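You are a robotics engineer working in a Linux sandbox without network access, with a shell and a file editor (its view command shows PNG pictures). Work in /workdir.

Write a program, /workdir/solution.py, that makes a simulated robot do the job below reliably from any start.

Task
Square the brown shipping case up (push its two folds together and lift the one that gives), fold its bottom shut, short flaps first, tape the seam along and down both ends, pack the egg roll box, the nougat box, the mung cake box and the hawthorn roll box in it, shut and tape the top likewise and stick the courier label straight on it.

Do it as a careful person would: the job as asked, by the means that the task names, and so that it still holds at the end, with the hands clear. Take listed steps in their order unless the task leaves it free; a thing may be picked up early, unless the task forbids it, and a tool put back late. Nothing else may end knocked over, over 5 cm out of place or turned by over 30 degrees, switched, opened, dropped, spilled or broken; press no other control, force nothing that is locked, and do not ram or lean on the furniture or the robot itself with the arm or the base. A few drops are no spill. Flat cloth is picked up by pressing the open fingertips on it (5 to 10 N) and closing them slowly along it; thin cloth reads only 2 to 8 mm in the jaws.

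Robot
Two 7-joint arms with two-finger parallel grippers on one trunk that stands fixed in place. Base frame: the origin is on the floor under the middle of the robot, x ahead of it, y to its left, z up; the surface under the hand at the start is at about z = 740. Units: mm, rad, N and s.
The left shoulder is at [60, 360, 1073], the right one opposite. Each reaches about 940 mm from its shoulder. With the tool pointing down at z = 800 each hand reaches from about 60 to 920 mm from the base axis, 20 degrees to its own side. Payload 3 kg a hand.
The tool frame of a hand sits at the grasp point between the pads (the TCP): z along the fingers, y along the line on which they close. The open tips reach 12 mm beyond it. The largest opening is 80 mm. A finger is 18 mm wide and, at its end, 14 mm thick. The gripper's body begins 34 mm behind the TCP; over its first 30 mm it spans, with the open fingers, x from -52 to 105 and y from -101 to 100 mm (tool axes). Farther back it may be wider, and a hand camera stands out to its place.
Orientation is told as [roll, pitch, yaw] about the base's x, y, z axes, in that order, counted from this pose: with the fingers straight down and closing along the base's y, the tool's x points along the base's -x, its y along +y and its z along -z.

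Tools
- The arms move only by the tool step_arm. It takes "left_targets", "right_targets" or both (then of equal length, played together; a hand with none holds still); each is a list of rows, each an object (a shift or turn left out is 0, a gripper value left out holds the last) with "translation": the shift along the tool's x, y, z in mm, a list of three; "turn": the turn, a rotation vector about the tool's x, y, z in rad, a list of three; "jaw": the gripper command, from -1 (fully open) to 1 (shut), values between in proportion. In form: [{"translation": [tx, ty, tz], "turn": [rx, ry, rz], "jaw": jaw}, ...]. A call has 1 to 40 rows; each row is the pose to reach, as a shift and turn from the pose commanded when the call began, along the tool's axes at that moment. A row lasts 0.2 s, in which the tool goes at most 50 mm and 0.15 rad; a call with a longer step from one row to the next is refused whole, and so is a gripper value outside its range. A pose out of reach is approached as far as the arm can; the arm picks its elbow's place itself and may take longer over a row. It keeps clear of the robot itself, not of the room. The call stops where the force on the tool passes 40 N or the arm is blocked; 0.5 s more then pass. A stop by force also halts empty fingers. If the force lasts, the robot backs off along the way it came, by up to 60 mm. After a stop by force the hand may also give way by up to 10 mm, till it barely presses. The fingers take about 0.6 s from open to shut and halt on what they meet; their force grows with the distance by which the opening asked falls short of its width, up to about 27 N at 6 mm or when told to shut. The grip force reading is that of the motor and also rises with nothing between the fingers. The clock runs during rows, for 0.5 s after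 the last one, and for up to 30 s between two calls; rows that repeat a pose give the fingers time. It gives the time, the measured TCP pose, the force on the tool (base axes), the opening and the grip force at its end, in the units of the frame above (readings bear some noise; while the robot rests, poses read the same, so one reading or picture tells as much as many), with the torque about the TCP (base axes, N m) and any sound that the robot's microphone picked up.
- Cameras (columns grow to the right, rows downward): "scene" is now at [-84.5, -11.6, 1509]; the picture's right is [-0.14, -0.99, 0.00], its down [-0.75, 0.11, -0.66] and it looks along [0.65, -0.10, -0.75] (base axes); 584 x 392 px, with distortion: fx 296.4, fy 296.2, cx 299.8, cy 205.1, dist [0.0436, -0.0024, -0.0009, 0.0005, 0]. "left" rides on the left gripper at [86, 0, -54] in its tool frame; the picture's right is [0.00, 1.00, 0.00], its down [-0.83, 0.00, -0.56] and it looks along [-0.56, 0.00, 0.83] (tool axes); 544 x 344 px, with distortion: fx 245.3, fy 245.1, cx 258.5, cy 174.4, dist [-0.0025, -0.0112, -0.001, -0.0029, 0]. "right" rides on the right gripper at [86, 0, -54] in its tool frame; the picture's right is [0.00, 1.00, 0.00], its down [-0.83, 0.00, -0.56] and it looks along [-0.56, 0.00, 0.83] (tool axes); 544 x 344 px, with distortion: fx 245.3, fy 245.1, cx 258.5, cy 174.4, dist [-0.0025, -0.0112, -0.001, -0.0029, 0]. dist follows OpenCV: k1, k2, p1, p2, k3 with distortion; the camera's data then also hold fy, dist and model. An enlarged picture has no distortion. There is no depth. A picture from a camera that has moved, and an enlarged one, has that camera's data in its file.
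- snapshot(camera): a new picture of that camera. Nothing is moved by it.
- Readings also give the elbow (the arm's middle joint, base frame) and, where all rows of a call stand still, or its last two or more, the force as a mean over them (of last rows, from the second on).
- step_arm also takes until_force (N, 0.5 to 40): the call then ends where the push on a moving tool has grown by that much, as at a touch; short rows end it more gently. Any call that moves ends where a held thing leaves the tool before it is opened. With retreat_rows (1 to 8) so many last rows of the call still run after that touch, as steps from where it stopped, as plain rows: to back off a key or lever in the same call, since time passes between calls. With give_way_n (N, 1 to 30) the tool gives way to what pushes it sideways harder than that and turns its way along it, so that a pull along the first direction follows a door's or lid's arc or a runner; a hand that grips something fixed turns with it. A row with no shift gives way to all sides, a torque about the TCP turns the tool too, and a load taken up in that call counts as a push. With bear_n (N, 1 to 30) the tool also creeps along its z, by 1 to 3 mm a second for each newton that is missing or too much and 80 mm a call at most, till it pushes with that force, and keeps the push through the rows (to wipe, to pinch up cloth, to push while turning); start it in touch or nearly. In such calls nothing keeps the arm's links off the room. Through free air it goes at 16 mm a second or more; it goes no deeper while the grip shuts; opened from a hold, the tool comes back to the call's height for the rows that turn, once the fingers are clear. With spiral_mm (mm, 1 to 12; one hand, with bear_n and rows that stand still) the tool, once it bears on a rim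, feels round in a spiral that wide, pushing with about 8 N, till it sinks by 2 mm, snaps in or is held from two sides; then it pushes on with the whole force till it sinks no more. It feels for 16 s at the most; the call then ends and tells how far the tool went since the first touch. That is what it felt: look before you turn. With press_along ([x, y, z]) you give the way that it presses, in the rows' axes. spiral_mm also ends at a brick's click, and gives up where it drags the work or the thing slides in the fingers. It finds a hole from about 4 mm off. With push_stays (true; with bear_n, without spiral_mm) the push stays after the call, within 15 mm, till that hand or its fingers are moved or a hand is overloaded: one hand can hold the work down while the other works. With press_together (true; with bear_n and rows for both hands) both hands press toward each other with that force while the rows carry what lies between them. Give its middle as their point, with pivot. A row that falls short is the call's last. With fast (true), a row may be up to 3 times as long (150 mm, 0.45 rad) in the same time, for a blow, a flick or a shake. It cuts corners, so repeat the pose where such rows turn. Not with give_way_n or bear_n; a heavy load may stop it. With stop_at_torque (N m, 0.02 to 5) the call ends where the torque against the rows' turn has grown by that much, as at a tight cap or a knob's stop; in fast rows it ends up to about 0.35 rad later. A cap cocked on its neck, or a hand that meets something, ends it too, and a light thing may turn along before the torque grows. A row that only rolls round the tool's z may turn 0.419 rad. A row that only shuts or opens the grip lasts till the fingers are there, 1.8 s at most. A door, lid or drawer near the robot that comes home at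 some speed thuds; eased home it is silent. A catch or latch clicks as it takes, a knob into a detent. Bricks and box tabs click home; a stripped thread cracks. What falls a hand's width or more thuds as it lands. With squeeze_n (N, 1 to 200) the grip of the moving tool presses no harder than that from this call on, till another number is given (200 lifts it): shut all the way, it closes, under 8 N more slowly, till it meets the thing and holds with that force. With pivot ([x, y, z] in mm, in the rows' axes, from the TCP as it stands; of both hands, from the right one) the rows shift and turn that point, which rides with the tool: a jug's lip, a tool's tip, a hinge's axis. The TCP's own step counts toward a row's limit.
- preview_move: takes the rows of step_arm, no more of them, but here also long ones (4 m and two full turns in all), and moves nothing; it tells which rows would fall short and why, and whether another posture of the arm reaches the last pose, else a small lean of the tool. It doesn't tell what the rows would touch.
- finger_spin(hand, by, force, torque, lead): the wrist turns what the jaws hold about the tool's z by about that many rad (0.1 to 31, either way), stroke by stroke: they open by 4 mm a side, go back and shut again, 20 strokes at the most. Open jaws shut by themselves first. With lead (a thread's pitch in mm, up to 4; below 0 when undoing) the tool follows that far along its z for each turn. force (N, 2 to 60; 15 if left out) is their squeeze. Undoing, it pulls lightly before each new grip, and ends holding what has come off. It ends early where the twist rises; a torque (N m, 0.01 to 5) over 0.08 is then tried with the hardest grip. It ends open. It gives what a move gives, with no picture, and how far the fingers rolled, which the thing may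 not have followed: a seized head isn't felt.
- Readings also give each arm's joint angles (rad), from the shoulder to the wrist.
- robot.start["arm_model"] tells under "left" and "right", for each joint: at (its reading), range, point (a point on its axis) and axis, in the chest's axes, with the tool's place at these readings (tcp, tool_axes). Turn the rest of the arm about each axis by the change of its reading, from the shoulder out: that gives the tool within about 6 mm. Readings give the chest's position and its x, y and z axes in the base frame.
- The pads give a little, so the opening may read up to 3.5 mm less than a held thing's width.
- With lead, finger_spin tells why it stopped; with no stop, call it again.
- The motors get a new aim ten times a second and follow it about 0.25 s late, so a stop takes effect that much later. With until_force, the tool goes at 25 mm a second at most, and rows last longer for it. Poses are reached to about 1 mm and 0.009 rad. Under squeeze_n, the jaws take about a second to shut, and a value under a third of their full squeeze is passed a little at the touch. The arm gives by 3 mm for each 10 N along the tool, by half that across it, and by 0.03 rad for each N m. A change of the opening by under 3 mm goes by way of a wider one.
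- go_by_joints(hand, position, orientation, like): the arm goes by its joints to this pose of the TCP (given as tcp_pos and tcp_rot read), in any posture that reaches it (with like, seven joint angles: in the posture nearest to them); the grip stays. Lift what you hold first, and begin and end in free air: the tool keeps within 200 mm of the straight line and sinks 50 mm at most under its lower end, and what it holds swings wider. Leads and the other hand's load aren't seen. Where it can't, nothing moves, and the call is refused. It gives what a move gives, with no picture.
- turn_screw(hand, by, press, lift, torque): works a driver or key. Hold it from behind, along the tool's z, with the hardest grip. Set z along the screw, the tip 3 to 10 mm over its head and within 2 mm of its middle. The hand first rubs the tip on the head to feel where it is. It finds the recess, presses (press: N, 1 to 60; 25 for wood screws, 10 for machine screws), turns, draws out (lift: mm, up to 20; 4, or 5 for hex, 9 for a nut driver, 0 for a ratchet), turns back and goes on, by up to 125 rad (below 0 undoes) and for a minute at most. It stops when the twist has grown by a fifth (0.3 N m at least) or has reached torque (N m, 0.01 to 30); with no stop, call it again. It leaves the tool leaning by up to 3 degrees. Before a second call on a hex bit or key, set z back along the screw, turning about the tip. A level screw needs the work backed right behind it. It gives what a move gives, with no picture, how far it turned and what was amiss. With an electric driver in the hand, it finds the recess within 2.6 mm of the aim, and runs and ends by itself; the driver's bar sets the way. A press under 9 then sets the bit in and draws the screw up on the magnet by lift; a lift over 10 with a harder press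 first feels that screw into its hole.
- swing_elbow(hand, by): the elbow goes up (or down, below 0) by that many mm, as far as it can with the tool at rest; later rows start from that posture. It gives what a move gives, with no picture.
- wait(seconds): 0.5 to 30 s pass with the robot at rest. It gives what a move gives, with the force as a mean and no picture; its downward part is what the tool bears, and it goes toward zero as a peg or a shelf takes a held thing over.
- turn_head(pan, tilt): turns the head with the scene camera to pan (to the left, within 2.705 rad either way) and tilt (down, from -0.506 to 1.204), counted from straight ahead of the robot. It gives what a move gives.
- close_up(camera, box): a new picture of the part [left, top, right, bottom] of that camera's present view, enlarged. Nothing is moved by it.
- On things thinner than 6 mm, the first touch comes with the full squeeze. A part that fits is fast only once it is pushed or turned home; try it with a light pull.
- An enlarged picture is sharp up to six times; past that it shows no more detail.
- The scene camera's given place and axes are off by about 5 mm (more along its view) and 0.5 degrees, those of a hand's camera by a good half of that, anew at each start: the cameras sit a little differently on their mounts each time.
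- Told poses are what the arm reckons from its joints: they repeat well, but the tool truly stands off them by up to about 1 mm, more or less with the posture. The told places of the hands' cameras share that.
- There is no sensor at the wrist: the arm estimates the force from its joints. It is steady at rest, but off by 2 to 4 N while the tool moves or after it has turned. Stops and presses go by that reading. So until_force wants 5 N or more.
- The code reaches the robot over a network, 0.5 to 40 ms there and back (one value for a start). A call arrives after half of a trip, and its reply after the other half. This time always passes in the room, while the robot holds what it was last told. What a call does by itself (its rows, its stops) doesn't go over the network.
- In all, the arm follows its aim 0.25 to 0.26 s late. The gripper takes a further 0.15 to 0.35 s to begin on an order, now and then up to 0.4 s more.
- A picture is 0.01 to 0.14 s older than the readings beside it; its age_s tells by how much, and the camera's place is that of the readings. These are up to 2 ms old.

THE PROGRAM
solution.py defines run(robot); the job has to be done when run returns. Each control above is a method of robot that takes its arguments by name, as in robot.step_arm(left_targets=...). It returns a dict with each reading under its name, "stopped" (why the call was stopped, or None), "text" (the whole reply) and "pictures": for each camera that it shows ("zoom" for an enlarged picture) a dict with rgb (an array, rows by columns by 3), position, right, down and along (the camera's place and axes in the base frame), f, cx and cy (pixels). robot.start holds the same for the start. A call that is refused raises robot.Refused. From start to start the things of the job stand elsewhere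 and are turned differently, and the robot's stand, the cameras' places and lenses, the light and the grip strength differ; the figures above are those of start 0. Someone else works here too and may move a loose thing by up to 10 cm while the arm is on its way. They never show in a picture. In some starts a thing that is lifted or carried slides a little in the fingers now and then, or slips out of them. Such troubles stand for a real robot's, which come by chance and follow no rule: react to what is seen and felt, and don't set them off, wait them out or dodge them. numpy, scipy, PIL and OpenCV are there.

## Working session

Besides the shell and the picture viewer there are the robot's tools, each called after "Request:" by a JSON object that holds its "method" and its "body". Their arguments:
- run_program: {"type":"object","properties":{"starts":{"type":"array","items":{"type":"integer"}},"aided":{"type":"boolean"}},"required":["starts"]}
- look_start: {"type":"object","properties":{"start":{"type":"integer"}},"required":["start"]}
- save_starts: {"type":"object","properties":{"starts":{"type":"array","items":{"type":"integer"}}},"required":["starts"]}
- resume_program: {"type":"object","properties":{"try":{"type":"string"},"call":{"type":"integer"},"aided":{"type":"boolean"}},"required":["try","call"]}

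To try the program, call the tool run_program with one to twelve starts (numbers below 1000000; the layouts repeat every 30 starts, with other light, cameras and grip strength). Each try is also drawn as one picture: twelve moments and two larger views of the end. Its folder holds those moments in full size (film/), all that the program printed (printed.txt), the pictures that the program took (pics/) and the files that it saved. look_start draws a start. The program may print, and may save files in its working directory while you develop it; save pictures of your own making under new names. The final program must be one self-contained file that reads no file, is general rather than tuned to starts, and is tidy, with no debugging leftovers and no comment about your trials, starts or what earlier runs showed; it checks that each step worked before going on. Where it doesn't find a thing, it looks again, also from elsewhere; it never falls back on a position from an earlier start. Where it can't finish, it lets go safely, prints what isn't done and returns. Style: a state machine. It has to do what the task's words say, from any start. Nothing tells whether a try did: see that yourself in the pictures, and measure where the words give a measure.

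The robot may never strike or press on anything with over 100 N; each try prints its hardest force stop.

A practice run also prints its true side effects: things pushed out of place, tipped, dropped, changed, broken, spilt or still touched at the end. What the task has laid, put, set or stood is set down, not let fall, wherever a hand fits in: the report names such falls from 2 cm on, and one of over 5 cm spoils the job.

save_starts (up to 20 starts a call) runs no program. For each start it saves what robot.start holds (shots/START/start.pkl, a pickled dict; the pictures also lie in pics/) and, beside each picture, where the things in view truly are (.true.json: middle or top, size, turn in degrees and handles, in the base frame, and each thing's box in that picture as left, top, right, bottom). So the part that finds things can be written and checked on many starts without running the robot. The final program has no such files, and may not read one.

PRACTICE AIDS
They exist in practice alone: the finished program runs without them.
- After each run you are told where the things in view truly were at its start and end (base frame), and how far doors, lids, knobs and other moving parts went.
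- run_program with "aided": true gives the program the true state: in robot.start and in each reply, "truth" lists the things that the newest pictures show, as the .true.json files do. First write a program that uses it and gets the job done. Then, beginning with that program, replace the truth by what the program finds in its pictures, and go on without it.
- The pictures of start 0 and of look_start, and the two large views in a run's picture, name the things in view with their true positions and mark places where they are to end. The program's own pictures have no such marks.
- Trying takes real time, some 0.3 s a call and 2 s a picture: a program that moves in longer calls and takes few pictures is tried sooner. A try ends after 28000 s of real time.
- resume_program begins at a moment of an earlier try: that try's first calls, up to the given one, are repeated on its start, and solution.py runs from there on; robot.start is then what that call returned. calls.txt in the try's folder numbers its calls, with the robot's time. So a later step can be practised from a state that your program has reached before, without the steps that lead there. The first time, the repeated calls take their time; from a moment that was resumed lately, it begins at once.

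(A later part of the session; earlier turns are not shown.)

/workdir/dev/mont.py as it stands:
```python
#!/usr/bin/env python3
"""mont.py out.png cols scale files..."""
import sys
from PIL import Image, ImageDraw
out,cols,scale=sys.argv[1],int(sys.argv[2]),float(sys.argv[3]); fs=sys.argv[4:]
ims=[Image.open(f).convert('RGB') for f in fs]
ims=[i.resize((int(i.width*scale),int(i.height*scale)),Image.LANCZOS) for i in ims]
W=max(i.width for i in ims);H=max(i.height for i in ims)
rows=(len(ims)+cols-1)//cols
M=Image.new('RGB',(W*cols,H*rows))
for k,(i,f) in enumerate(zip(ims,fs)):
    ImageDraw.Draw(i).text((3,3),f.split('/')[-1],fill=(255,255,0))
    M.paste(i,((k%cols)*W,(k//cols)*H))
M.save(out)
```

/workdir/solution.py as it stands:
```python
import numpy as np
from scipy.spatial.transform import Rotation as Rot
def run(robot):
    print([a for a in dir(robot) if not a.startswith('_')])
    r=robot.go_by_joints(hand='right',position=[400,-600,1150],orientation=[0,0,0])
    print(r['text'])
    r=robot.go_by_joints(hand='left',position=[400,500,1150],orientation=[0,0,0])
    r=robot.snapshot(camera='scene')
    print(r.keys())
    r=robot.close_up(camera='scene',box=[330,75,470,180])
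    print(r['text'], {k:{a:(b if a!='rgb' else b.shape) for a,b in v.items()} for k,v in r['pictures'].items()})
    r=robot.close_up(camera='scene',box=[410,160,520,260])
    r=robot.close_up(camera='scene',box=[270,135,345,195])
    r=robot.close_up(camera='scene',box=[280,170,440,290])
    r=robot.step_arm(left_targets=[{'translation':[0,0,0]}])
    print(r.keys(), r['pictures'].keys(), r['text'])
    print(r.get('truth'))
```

View /tmp/a.png

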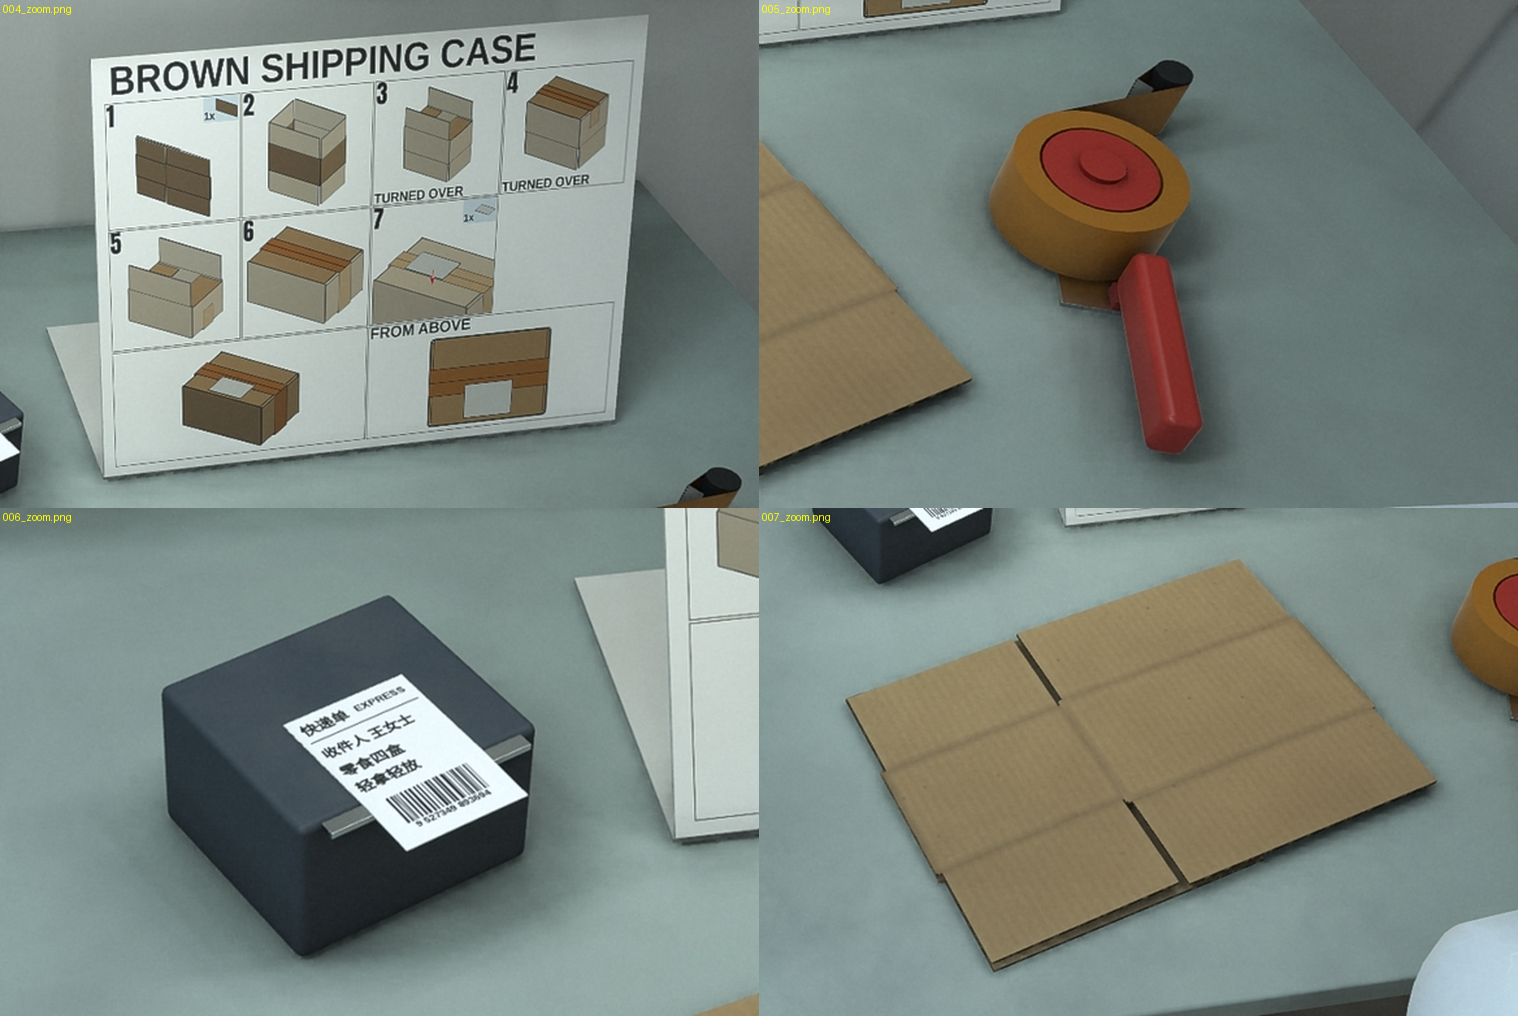

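View /workdir/runs/003_start0/film.png

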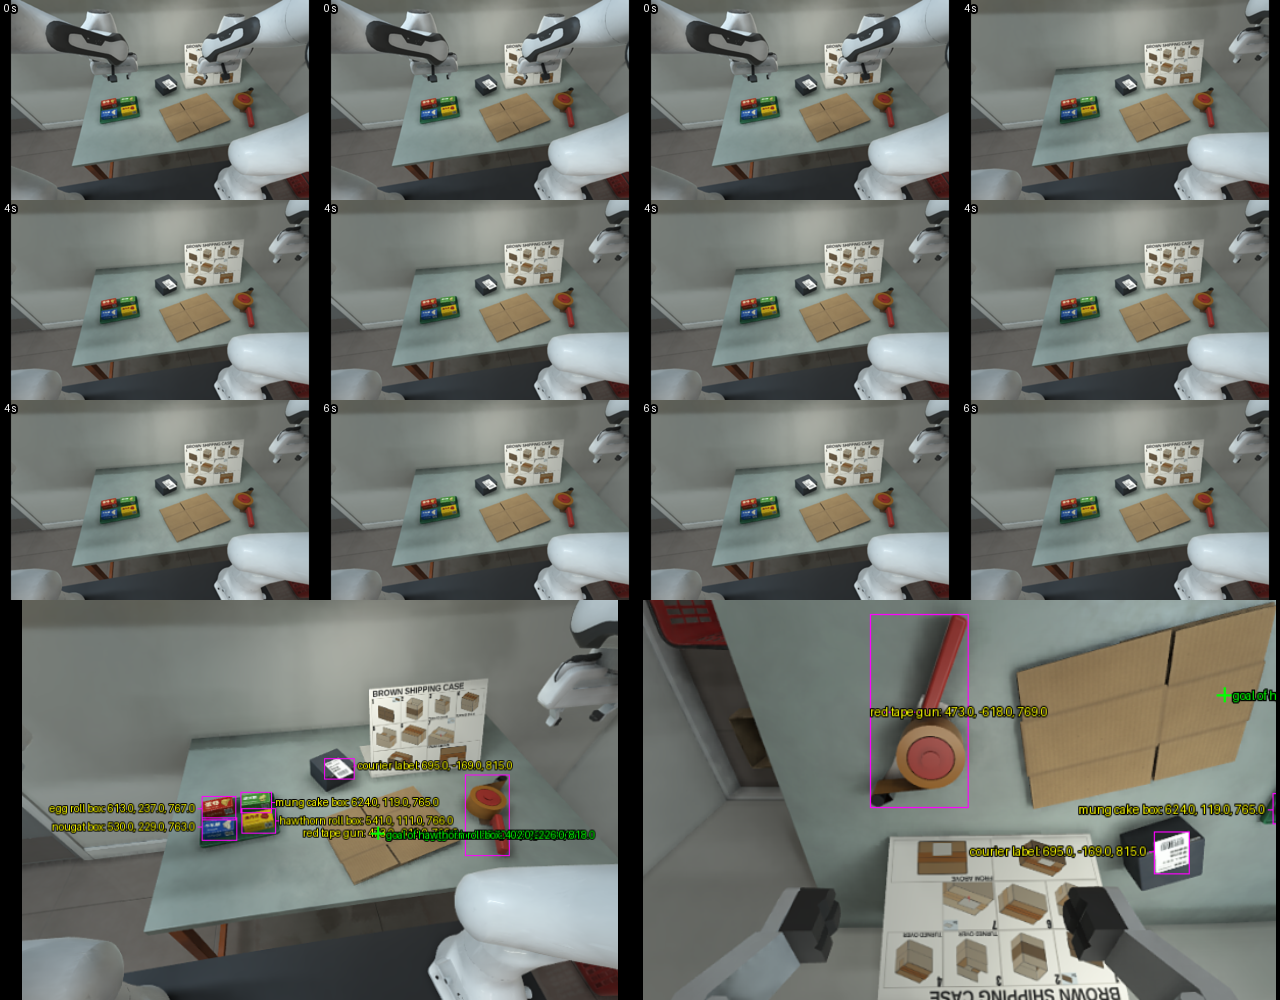

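```bash
cd /workdir
cat > dev/lib0.py <<'E'
import numpy as np
from scipy.spatial.transform import Rotation as Rot
np.set_printoptions(precision=1,suppress=True,linewidth=200)
R0=np.diag([-1.,1.,-1.])
def rpy2R(r): return Rot.from_euler('xyz',r).as_matrix()@R0
def R2rpy(R): return Rot.from_matrix(R@R0.T).as_euler('xyz')
def unit(v): v=np.asarray(v,float); return v/np.linalg.norm(v)
def look_pose(cam,target,up):
    """tool pose so that the hand camera at cam looks at target; picture's down ~ -up"""
    a=unit(np.array(target)-np.array(cam,float)); r=unit(np.cross(a,up)); d=np.cross(a,r)
    C=np.c_[r,d,a]; Ct=np.c_[[0,1,0],[-.827,0,-.562],[-.562,0,.827]]
    R=C@Ct.T; R=Rot.from_matrix(R).as_matrix()
    return np.array(cam)-R@np.array([86,0,-54.]),R
E
cat dev/lib0.py > solution.py; cat >> solution.py <<'E'
def run(robot):
    def go(h,p,R):
        try:
            r=robot.go_by_joints(hand=h,position=list(map(float,p)),orientation=list(map(float,R2rpy(R))))
            print(h,p,r['stopped'],r[h+'_tcp_pos'],r[h+'_joint angles'])
        except robot.Refused as e: print('refused',e)
    go('right',[400,-600,1150],R0); go('left',[400,500,1150],R0)
    for b in [[340,100,390,135],[385,95,440,130],[340,122,395,155],[380,120,435,152],[390,138,450,172],[345,140,400,175]]:
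        robot.close_up(camera='scene',box=b)
    g=np.array([473,-618,769.])
    for cam,up in [([473,-618,1080],[-1,0,0]),([473,-400,930],[0,0,-1]),([500,-820,930],[0,0,-1]),([280,-680,930],[0,0,-1])]:
        go('right',*look_pose(cam,g,up)); robot.close_up(camera='right',box=[110,70,410,260])
E
```

```text
(no output)
```

Request:
{"method": "run_program", "body": {"starts": [0], "aided": true}}

```text
start 0: the program ran to its end; ended at 17 s after 16 calls; force stops 0; side effects: none; picture: runs/004_start0/film.png
truly, at the start (base frame, mm): brown shipping case middle [445.0, -214.0, 742.0], turned -74.0 degrees; egg roll box middle [613.0, 237.0, 767.0], turned -82.0 degrees; brown shipping case inside top [402.0, -226.0, 818.0], turned -74.0 degrees; nougat box middle [530.0, 229.0, 763.0], turned -87.0 degrees; mung cake box middle [624.0, 119.0, 765.0], turned -88.0 degrees; hawthorn roll box middle [541.0, 111.0, 766.0], turned -83.0 degrees; courier label middle [695.0, -169.0, 815.0], turned -65.0 degrees; brown shipping case back wall middle [485.0, -358.0, 751.0], turned to 178.0 degrees (shut 90.0, open 0.0); brown shipping case back top flap middle [571.0, -334.0, 751.0], turned to 0.0 degrees (shut 90.0, open 0.0); brown shipping case back bottom flap middle [399.0, -382.0, 751.0], turned to 0.0 degrees (shut 90.0, open 0.0); green order tray middle [577.0, 174.0, 746.0], turned -175.0 degrees; brown shipping case front top flap middle [530.0, -190.0, 742.0], turned to 0.0 degrees (shut 90.0, open 0.0); brown shipping case left wall middle [435.0, -180.0, 748.0], turned to 2.0 degrees (shut 90.0, open 0.0); brown shipping case front bottom flap middle [359.0, -237.0, 742.0], turned to 0.0 degrees (shut 90.0, open 0.0); brown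 shipping case left top flap middle [517.0, -157.0, 748.0], turned to 0.0 degrees (shut 90.0, open 0.0); brown shipping case left bottom flap middle [354.0, -202.0, 748.0], turned to 0.0 degrees (shut 90.0, open 0.0)
truly, at the end (base frame, mm): brown shipping case middle [445.0, -214.0, 742.0], turned -74.0 degrees; egg roll box middle [613.0, 237.0, 767.0], turned -82.0 degrees; brown shipping case inside top [402.0, -226.0, 818.0], turned -74.0 degrees; nougat box middle [530.0, 229.0, 763.0], turned -87.0 degrees; mung cake box middle [624.0, 119.0, 765.0], turned -88.0 degrees; hawthorn roll box middle [541.0, 111.0, 766.0], turned -83.0 degrees; courier label middle [695.0, -169.0, 815.0], turned -65.0 degrees; red tape gun middle [473.0, -618.0, 769.0], turned -21.0 degrees; brown shipping case right bottom flap middle [413.0, -415.0, 744.0], turned to -0.0 degrees (shut 90.0, open 0.0); brown shipping case back bottom flap middle [399.0, -382.0, 751.0], turned to 0.0 degrees (shut 90.0, open 0.0); brown shipping case right wall middle [494.0, -392.0, 744.0], turned to 2.0 degrees (shut 90.0, open 0.0); brown shipping case back wall middle [485.0, -358.0, 751.0], turned to 178.0 degrees (shut 90.0, open 0.0); brown shipping case right top flap middle [576.0, -369.0, 744.0], turned to -0.0 degrees (shut 90.0, open 0.0); brown shipping case back top flap middle [571.0, -334.0, 751.0], turned to 0.0 degrees (shut 90.0, open 0.0); brown shipping case front bottom flap middle [359.0, -237.0, 742.0], turned to 0.0 degrees (shut 90.0, open 0.0)
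truly, parts that move: brown shipping case back wall turns from 90 (shut) to 0 (open) degrees: 178 at the start, 178 to 178 on the way, 178 at the end; brown shipping case back top flap turns from 90 (shut) to 0 (open) degrees: 0 at the start, 0 to 0 on the way, 0 at the end; brown shipping case back bottom flap turns from 90 (shut) to 0 (open) degrees: 0 at the start, 0 to 0 on the way, 0 at the end; brown shipping case front top flap turns from 90 (shut) to 0 (open) degrees: 0 at the start, 0 to 0 on the way, 0 at the end; brown shipping case left wall turns from 90 (shut) to 0 (open) degrees: 2 at the start, 2 to 2 on the way, 2 at the end; brown shipping case front bottom flap turns from 90 (shut) to 0 (open) degrees: 0 at the start, 0 to 0 on the way, 0 at the end; brown shipping case left top flap turns from 90 (shut) to 0 (open) degrees: 0 at the start, 0 to 0 on the way, 0 at the end; brown shipping case left bottom flap turns from 90 (shut) to 0 (open) degrees: 0 at the start, 0 to 0 on the way, 0 at the end
right [400, -600, 1150] None [399.3, -600.3, 1150.4] [-0.126, -0.501, -0.415, 2.325, -0.201, 1.281, -0.442]
left [400, 500, 1150] None [400.2, 499.8, 1150.4] [0.093, -0.661, -0.386, 2.438, -0.243, 1.335, -0.157]
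right [ 513.8 -618.   987. ] None [514.2, -617.7, 986.9] [-0.365, 0.342, -0.066, 1.801, -0.218, 1.55, -0.368]
right [ 473.  -499.   907.6] None [472.9, -499.4, 907.7] [-1.686, -0.564, 1.571, 2.642, 0.482, 0.513, 1.042]
right [ 487.  -722.6  904.3] None [486.8, -723.1, 904.2] [-1.819, 0.852, 1.206, 1.946, -0.62, 1.173, -2.028]
right [ 373.5 -650.   904.1] None [373.7, -650.0, 903.7] [-2.578, 0.496, 1.616, 2.702, -0.513, 0.421, -0.822]
```

```bash
cd /workdir; ls runs/004_start0/pics/*.png; dev/mont.py /tmp/a.png 3 1 runs/004_start0/pics/00[3-8]_zoom.png; dev/mont.py /tmp/b.png 2 1.4 runs/004_start0/pics/01*_zoom.png
```

```text
runs/004_start0/pics/000_left.png
runs/004_start0/pics/000_right.png
runs/004_start0/pics/000_scene.png
runs/004_start0/pics/003_zoom.png
runs/004_start0/pics/004_zoom.png
runs/004_start0/pics/005_zoom.png
runs/004_start0/pics/006_zoom.png
runs/004_start0/pics/007_zoom.png
runs/004_start0/pics/008_zoom.png
runs/004_start0/pics/011_zoom.png
runs/004_start0/pics/013_zoom.png
runs/004_start0/pics/016_zoom.png
runs/004_start0/pics/018_zoom.png
```

View /tmp/a.png

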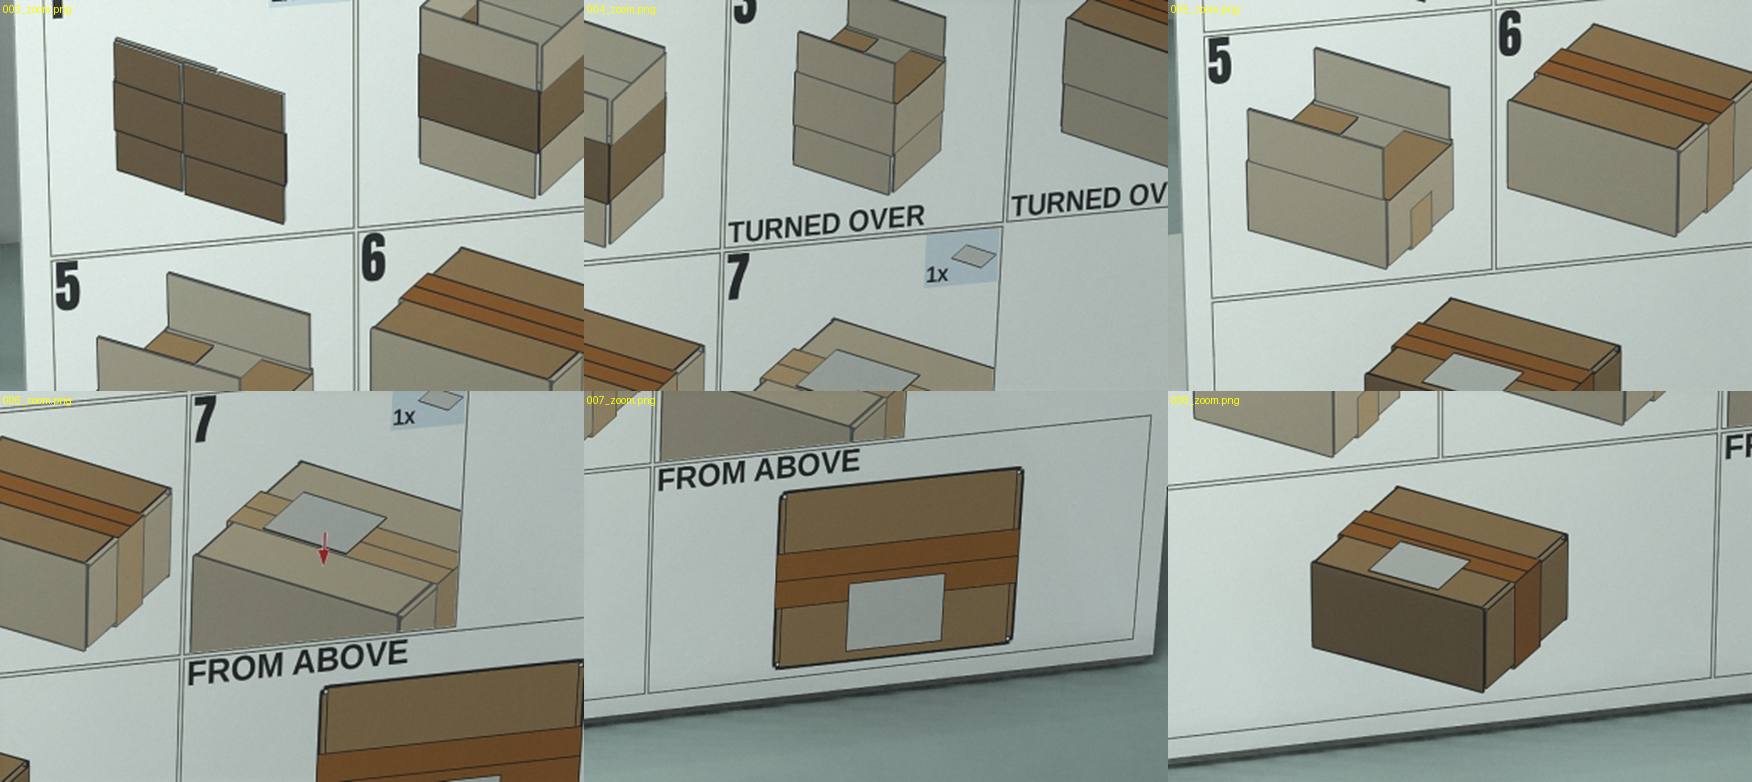

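View /tmp/b.png

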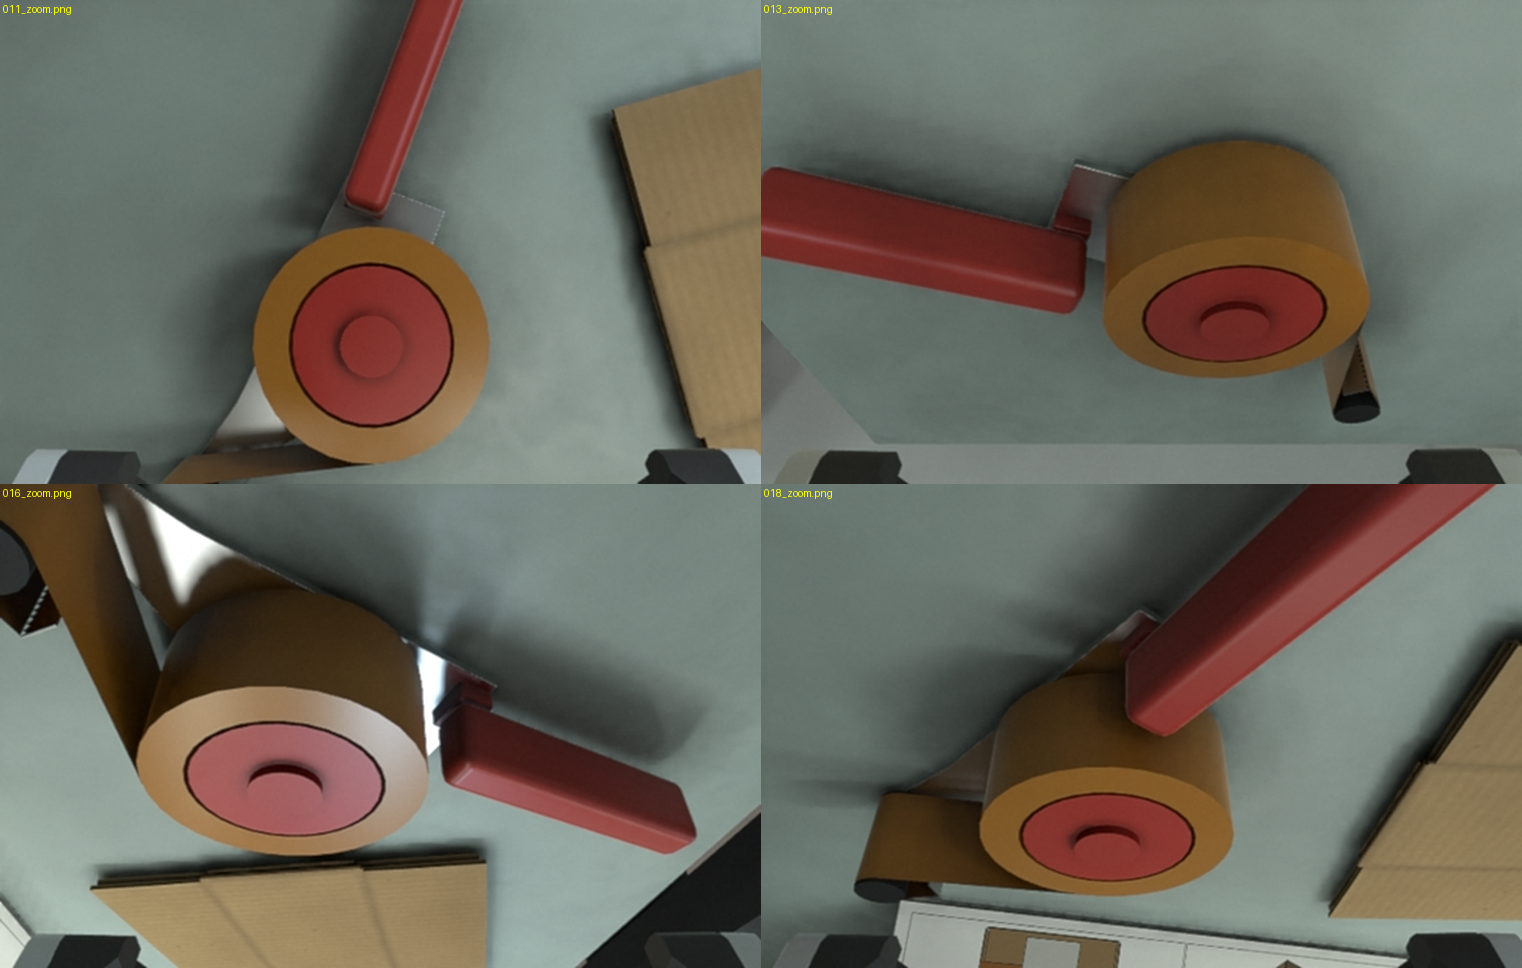

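```bash
cd /workdir; cat dev/lib0.py > solution.py; cat >> solution.py <<'E'
def run(robot):
    def go(h,p,R):
        try:
            r=robot.go_by_joints(hand=h,position=list(map(float,p)),orientation=list(map(float,R2rpy(R))))
        except robot.Refused as e: print('refused',e)
    g=np.array([590,-710,775.])
    go('right',[400,-600,1100],R0)
    go('right',*look_pose([473,-618,1120],[473,-618,769],[-1,0,0])); robot.close_up(camera='right',box=[80,50,450,300])
    for cam,up in [([585,-705,1000],[0,1,0]),([590,-560,900],[0,0,-1]),([590,-850,900],[0,0,-1]),([700,-690,930],[0,1,0])]:
        go('right',*look_pose(cam,g,up)); robot.close_up(camera='right',box=[185,125,335,225])
E
```

```text
(no output)
```

Request:
{"method": "run_program", "body": {"starts": [0]}}

```text
start 0: the program ran to its end; ended at 13 s after 11 calls; force stops 0; side effects: none; picture: runs/005_start0/film.png
truly, at the start (base frame, mm): brown shipping case middle [445.0, -214.0, 742.0], turned -74.0 degrees; egg roll box middle [613.0, 237.0, 767.0], turned -82.0 degrees; brown shipping case inside top [402.0, -226.0, 818.0], turned -74.0 degrees; nougat box middle [530.0, 229.0, 763.0], turned -87.0 degrees; mung cake box middle [624.0, 119.0, 765.0], turned -88.0 degrees; hawthorn roll box middle [541.0, 111.0, 766.0], turned -83.0 degrees; courier label middle [695.0, -169.0, 815.0], turned -65.0 degrees; brown shipping case back wall middle [485.0, -358.0, 751.0], turned to 178.0 degrees (shut 90.0, open 0.0); brown shipping case back top flap middle [571.0, -334.0, 751.0], turned to 0.0 degrees (shut 90.0, open 0.0); brown shipping case back bottom flap middle [399.0, -382.0, 751.0], turned to 0.0 degrees (shut 90.0, open 0.0); green order tray middle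 [577.0, 174.0, 746.0], turned -175.0 degrees; brown shipping case front top flap middle [530.0, -190.0, 742.0], turned to 0.0 degrees (shut 90.0, open 0.0); brown shipping case left wall middle [435.0, -180.0, 748.0], turned to 2.0 degrees (shut 90.0, open 0.0); brown shipping case front bottom flap middle [359.0, -237.0, 742.0], turned to 0.0 degrees (shut 90.0, open 0.0); brown shipping case left top flap middle [517.0, -157.0, 748.0], turned to 0.0 degrees (shut 90.0, open 0.0); brown shipping case left bottom flap middle [354.0, -202.0, 748.0], turned to 0.0 degrees (shut 90.0, open 0.0)
truly, at the end (base frame, mm): brown shipping case middle [445.0, -214.0, 742.0], turned -74.0 degrees; egg roll box middle [613.0, 237.0, 767.0], turned -82.0 degrees; brown shipping case inside top [402.0, -226.0, 818.0], turned -74.0 degrees; nougat box middle [530.0, 229.0, 763.0], turned -87.0 degrees; mung cake box middle [624.0, 119.0, 765.0], turned -88.0 degrees; hawthorn roll box middle [541.0, 111.0, 766.0], turned -83.0 degrees; courier label middle [695.0, -169.0, 815.0], turned -65.0 degrees; red tape gun middle [473.0, -618.0, 769.0], turned -21.0 degrees; green order tray middle [577.0, 174.0, 746.0], turned -175.0 degrees; shipping case leaflet middle [805.0, -502.0, 873.0], turned -89.0 degrees; brown shipping case right wall middle [494.0, -392.0, 744.0], turned to 2.0 degrees (shut 90.0, open 0.0); brown shipping case left top flap middle [517.0, -157.0, 748.0], turned to 0.0 degrees (shut 90.0, open 0.0); brown shipping case right top flap middle [576.0, -369.0, 744.0], turned to -0.0 degrees (shut 90.0, open 0.0); label feeder middle [729.0, -152.0, 777.0], turned -65.0 degrees; brown shipping case left wall middle [435.0, -180.0, 748.0], turned to 2.0 degrees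 (shut 90.0, open 0.0); brown shipping case front top flap middle [530.0, -190.0, 742.0], turned to 0.0 degrees (shut 90.0, open 0.0)
truly, parts that move: brown shipping case back wall turns from 90 (shut) to 0 (open) degrees: 178 at the start, 178 to 178 on the way, 178 at the end; brown shipping case back top flap turns from 90 (shut) to 0 (open) degrees: 0 at the start, 0 to 0 on the way, 0 at the end; brown shipping case back bottom flap turns from 90 (shut) to 0 (open) degrees: 0 at the start, 0 to 0 on the way, 0 at the end; brown shipping case front top flap turns from 90 (shut) to 0 (open) degrees: 0 at the start, 0 to 0 on the way, 0 at the end; brown shipping case left wall turns from 90 (shut) to 0 (open) degrees: 2 at the start, 2 to 2 on the way, 2 at the end; brown shipping case front bottom flap turns from 90 (shut) to 0 (open) degrees: 0 at the start, 0 to 0 on the way, 0 at the end; brown shipping case left top flap turns from 90 (shut) to 0 (open) degrees: 0 at the start, 0 to 0 on the way, 0 at the end; brown shipping case left bottom flap turns from 90 (shut) to 0 (open) degrees: 0 at the start, 0 to 0 on the way, 0 at the end
refused it found no way there; nothing moved
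```

```bash
cd /workdir; dev/mont.py /tmp/b.png 3 1.1 runs/005_start0/pics/*_zoom.png
```

```text
(no output)
```

View /tmp/b.png

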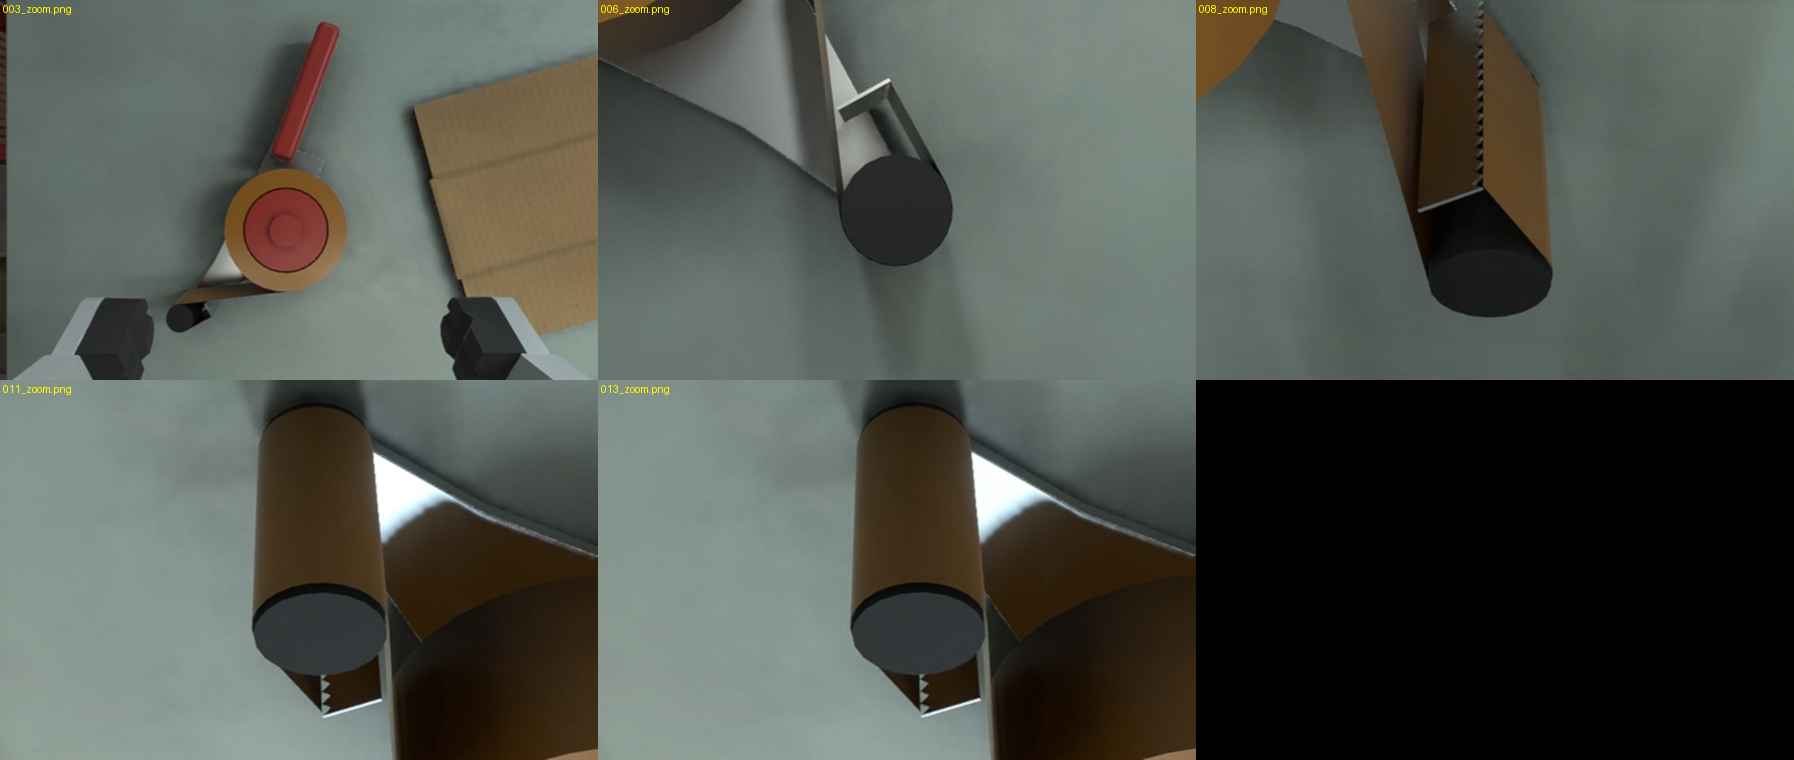

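```bash
cd /workdir; cat > dev/lib.py <<'E'
import numpy as np
from scipy.spatial.transform import Rotation as Rot
np.set_printoptions(precision=1,suppress=True,linewidth=200)
R0=np.diag([-1.,1.,-1.])
Z=np.array([0,0,1.])
rad=np.radians
def rpy2R(r): return Rot.from_euler('xyz',r).as_matrix()@R0
def R2rpy(R): return Rot.from_matrix(R@R0.T).as_euler('xyz')
def unit(v): v=np.asarray(v,float); return v/np.linalg.norm(v)
def rot(axis,deg): return Rot.from_rotvec(unit(axis)*rad(deg)).as_matrix()
def frame(z,x):
    """tool axes with fingers along z and the camera side towards x"""
    z=unit(z); x=np.asarray(x,float); x=unit(x-z*(x@z)); return np.c_[x,np.cross(z,x),z]
def look_pose(cam,target,up):
    a=unit(np.array(target)-np.array(cam,float)); r=unit(np.cross(a,up)); d=np.cross(a,r)
    C=np.c_[r,d,a]; Ct=np.c_[[0,1,0],[-.827,0,-.562],[-.562,0,.827]]
    R=C@Ct.T; R=Rot.from_matrix(R).as_matrix()
    return np.array(cam)-R@np.array([86,0,-54.]),R
_log=open('log.txt','w')
def log(*a): print(*a,file=_log,flush=True)
class Rig:
    def __init__(s,robot):
        s.r=robot; s.last=robot.start; s.p={}; s.R={}; s.n=0
        if 'left_tcp_pos' not in s.last: s.last=robot.wait(seconds=0.5); s.n+=1
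        for h in('left','right'): s.sync(h)
    def sync(s,h): s.p[h],s.R[h]=s.pose(h)
    def pose(s,h): return np.array(s.last[h+'_tcp_pos'],float),rpy2R(s.last[h+'_tcp_rot'])
    def force(s,h): return np.array(s.last.get(h+'_mean force') or s.last[h+'_force'])
    def gap(s,h): return s.last[h+'_finger_gap']
    def call(s,name,**kw):
        r=getattr(s.r,name)(**kw); s.n+=1
        if 'left_tcp_pos' in r: s.last=r
        if r.get('stopped'): log('  STOP',s.n,name,r['stopped'])
        for k in r:
            if 'sound' in k or 'heard' in k: log('  SOUND',s.n,k,r[k])
        return r
    def go(s,h,p,R,like=None):
        kw={} if like is None else {'like':list(map(float,like))}
        r=s.call('go_by_joints',hand=h,position=list(map(float,p)),orientation=list(map(float,R2rpy(R))),**kw)
        s.p[h],s.R[h]=np.array(p,float),R
        if r['stopped']: s.sync(h)
        return r
    def move(s,left=None,right=None,step=40,turn=0.13,hold=0,**kw):
        """left/right: lists of (p,R[,jaw]); None keeps the last value"""
        paths={h:w for h,w in(('left',left),('right',right)) if w is not None}
        paths={h:(w if isinstance(w,list) else [w]) for h,w in paths.items()}
        N=max(map(len,paths.values())); cur={h:(s.p[h],s.R[h]) for h in paths}; rows={h:[] for h in paths}
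        for i in range(N):
            seg={}; n=1
            for h,w in paths.items():
                t=w[min(i,len(w)-1)]; p=cur[h][0] if t[0] is None else np.array(t[0],float); R=cur[h][1] if t[1] is None else t[1]
                rv=Rot.from_matrix(cur[h][1].T@R).as_rotvec(); seg[h]=(p,R,rv,t[2] if len(t)>2 else None)
                n=max(n,int(np.ceil(np.linalg.norm(p-cur[h][0])/step)),int(np.ceil(np.linalg.norm(rv)/turn)))
            for h,(p,R,rv,j) in seg.items():
                p0,Q=cur[h]
                for k in range(1,n+1): rows[h].append((p0+(p-p0)*k/n,Q@Rot.from_rotvec(rv*k/n).as_matrix(),j))
                cur[h]=(p,R)
        for h in rows: rows[h]+=[rows[h][-1]]*hold
        while True:
            n=min(40,len(next(iter(rows.values()))))
            for h in rows:
                for k in range(n):
                    if Rot.from_matrix(s.R[h].T@rows[h][k][1]).magnitude()>2.8: n=k; break
            args={}
            for h in rows:
                L=[]
                for p,R,j in rows[h][:n]:
                    d={'translation':(s.R[h].T@(p-s.p[h])).tolist(),'turn':Rot.from_matrix(s.R[h].T@R).as_rotvec().tolist()}
                    if j is not None: d['jaw']=float(1-j/40)
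                    L.append(d)
                args[h+'_targets']=L
            r=s.call('step_arm',**args,**kw)
            for h in rows:
                s.p[h],s.R[h]=rows[h][n-1][:2]; rows[h]=rows[h][n:]
                e=np.linalg.norm(s.pose(h)[0]-s.p[h]); a=Rot.from_matrix(s.pose(h)[1].T@s.R[h]).magnitude()
                if r['stopped'] or e>12 or a>.12 or 'bear_n' in kw:
                    log('  resync',h,'err',round(e,1),round(a,3)); s.sync(h)
            if r['stopped'] or not rows[h]: return r
    def state(s,tag=''):
        log(f'#{s.n} {tag}',*[f"{h[0].upper()} {s.pose(h)[0]} F{s.force(h)} g{s.gap(h)}" for h in('left','right')])
    def joints(s): log('   q',s.last['left_joint angles'],s.last['right_joint angles'])
    def truth(s,r):
        return {t['name'].replace('brown shipping ',''):t for t in r.get('truth',[])}
    def snap(s,tag='',cam='scene',box=None):
        r=s.call('snapshot',camera=cam) if box is None else s.call('close_up',camera=cam,box=box)
        T=s.truth(r); s.state(tag)
        from PIL import Image
        s.k=getattr(s,'k',0)+1
        Image.fromarray(next(iter(r['pictures'].values()))['rgb']).save(f'v{s.k:02d}_{tag.replace(" ","_")}.png')
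        sh=lambda n:''.join(w[0] if w not in('back','bottom') else {'back':'b','bottom':'B'}[w] for w in n.split()[1:])
        c=T.get('case',{})
        log('     case',c.get('centre'),c.get('yaw'),c.get('tilt'),' '.join(f"{sh(n)}={t['now']:.0f}" for n,t in sorted(T.items()) if 'now' in t))
        return T
    def zoom(s,tag,p,w=200,cam='scene'):
        c=s.cam if hasattr(s,'cam') else None
        if c is None: c=s.cam=s.call('snapshot',camera='scene')['pictures']['scene']
        d=np.array(p)-c['position']; u=c['cx']+c['f']*(d@c['right'])/(d@c['along']); v=c['cy']+c['f']*(d@c['down'])/(d@c['along'])
        return s.snap(tag,box=[int(u-w/2),int(v-w/3),int(u+w/2),int(v+w/3)])
E
cat > dev/mk.sh <<'E'
#!/bin/bash
cd /workdir; cat dev/lib.py "$@" > solution.py; python3 -m py_compile solution.py && rm -rf __pycache__
E
chmod +x dev/mk.sh
cat > dev/e1.py <<'E'
def run(robot):
    g=Rig(robot); T=g.truth(robot.start); c=T['case']
    yaw=rad(c['yaw']); e=np.array([np.cos(yaw),np.sin(yaw),0]); f=np.cross(Z,e)
    O=np.array([*c['centre'][:2],740.]); A=O-110*e; B=O+110*e; C=O+260*e
    log(e,f,A,B,C)
    tl=35
    RL=frame(-Z*np.cos(rad(tl))+e*np.sin(rad(tl)),-e)
    RR=frame(-Z*np.cos(rad(tl))-e*np.sin(rad(tl)),e)
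    g.move(left=(A-40*e+120*Z,RL,50),right=(C+40*e+120*Z,RR,50)); g.joints()
    g.move(left=(A-30*e+30*Z,RL),right=(C+30*e+30*Z,RR))
    r=g.move(left=(A-30*e,RL),until_force=5,step=5); g.state('L table'); log(r['text'])
    r=g.move(right=(C+30*e,RR),until_force=5,step=5); g.state('R table')
    zl=g.p['left'][2]+1.5; zr=g.p['right'][2]+1.5
    g.move(left=(A-30*e+(zl-740)*Z,RL),right=(C+30*e+(zr-740)*Z,RR),hold=2)
    g.zoom('down',B+50*Z,260)
    g.move(left=(A-12*e+(zl-740)*Z,RL),hold=2); g.state('stop')
    r=g.move(right=(C-10*e+(zr-740)*Z,RR),until_force=7,step=3); g.zoom('touch',B+50*Z,260)
    p=g.p['right']; off=p-C; log('off',off)
    for ths in [(2,4,6,8,10,12),(15,20,25,30),(40,50,60),(70,80,90)]:
        g.move(right=[(B+150*(e*np.cos(rad(t))+Z*np.sin(rad(t)))+off-e*min(t,10)*.4,RR) for t in ths],step=6,hold=2)
        g.zoom(f't{ths[-1]}',B+50*Z,260)
    g.move(right=(g.p['right']+150*e,RR),step=10,hold=5); g.zoom('rel',B+50*Z,260)
    g.call('wait',seconds=5); g.zoom('rel5',B+50*Z,260)
E
dev/mk.sh dev/e1.py
```

```text
(no output)
```

Request:
{"method": "run_program", "body": {"starts": [0], "aided": true}}

```text
start 0: the program ran to its end; ended at 39 s after 22 calls; force stops 2, the hardest at 43 N; side effects: none; picture: runs/006_start0/film.png
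truly, at the start (base frame, mm): brown shipping case middle [445.0, -214.0, 742.0], turned -74.0 degrees; egg roll box middle [613.0, 237.0, 767.0], turned -82.0 degrees; brown shipping case inside top [402.0, -226.0, 818.0], turned -74.0 degrees; nougat box middle [530.0, 229.0, 763.0], turned -87.0 degrees; mung cake box middle [624.0, 119.0, 765.0], turned -88.0 degrees; hawthorn roll box middle [541.0, 111.0, 766.0], turned -83.0 degrees; courier label middle [695.0, -169.0, 815.0], turned -65.0 degrees; brown shipping case back wall middle [485.0, -358.0, 751.0], turned to 178.0 degrees (shut 90.0, open 0.0); brown shipping case back top flap middle [571.0, -334.0, 751.0], turned to 0.0 degrees (shut 90.0, open 0.0); brown shipping case back bottom flap middle [399.0, -382.0, 751.0], turned to 0.0 degrees (shut 90.0, open 0.0); green order tray middle [577.0, 174.0, 746.0], turned -175.0 degrees; brown shipping case front top flap middle [530.0, -190.0, 742.0], turned to 0.0 degrees (shut 90.0, open 0.0); brown shipping case left wall middle [435.0, -180.0, 748.0], turned to 2.0 degrees (shut 90.0, open 0.0); brown shipping case front bottom flap middle [359.0, -237.0, 742.0], turned to 0.0 degrees (shut 90.0, open 0.0); brown shipping case left top flap middle [517.0, -157.0, 748.0], turned to 0.0 degrees (shut 90.0, open 0.0); brown shipping case left bottom flap middle [354.0, -202.0, 748.0], turned to 0.0 degrees (shut 90.0, open 0.0)
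truly, at the end (base frame, mm): brown shipping case middle [445.0, -214.0, 742.0], turned -74.0 degrees; egg roll box middle [613.0, 237.0, 767.0], turned -82.0 degrees; brown shipping case inside top [402.0, -226.0, 818.0], turned -74.0 degrees; nougat box middle [530.0, 229.0, 763.0], turned -87.0 degrees; mung cake box middle [624.0, 119.0, 765.0], turned -88.0 degrees; hawthorn roll box middle [541.0, 111.0, 766.0], turned -83.0 degrees; courier label middle [695.0, -169.0, 815.0], turned -65.0 degrees; brown shipping case left wall middle [435.0, -180.0, 748.0], turned to 2.0 degrees (shut 90.0, open 0.0); brown shipping case left bottom flap middle [354.0, -202.0, 748.0], turned to 0.0 degrees (shut 90.0, open 0.0); brown shipping case left top flap middle [517.0, -157.0, 748.0], turned to 0.0 degrees (shut 90.0, open 0.0); brown shipping case front bottom flap middle [359.0, -237.0, 742.0], turned to 0.0 degrees (shut 90.0, open 0.0); brown shipping case front top flap middle [530.0, -190.0, 742.0], turned to 0.0 degrees (shut 90.0, open 0.0); brown shipping case back wall middle [485.0, -358.0, 751.0], turned to 178.0 degrees (shut 90.0, open 0.0); brown shipping case back top flap middle [571.0, -334.0, 751.0], turned to 0.0 degrees (shut 90.0, open 0.0); brown shipping case back bottom flap middle [399.0, -382.0, 751.0], turned to 0.0 degrees (shut 90.0, open 0.0); red tape gun middle [464.0, -629.0, 769.0], turned -25.0 degrees
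truly, parts that move: brown shipping case back wall turns from 90 (shut) to 0 (open) degrees: 178 at the start, 178 to 178 on the way, 178 at the end; brown shipping case back top flap turns from 90 (shut) to 0 (open) degrees: 0 at the start, 0 to 0 on the way, 0 at the end; brown shipping case back bottom flap turns from 90 (shut) to 0 (open) degrees: 0 at the start, 0 to 0 on the way, 0 at the end; brown shipping case front top flap turns from 90 (shut) to 0 (open) degrees: 0 at the start, 0 to 0 on the way, 0 at the end; brown shipping case left wall turns from 90 (shut) to 0 (open) degrees: 2 at the start, 2 to 2 on the way, 2 at the end; brown shipping case front bottom flap turns from 90 (shut) to 0 (open) degrees: 0 at the start, 0 to 0 on the way, 0 at the end; brown shipping case left top flap turns from 90 (shut) to 0 (open) degrees: 0 at the start, 0 to 0 on the way, 0 at the end; brown shipping case left bottom flap turns from 90 (shut) to 0 (open) degrees: 0 at the start, 0 to 0 on the way, 0 at the end
```

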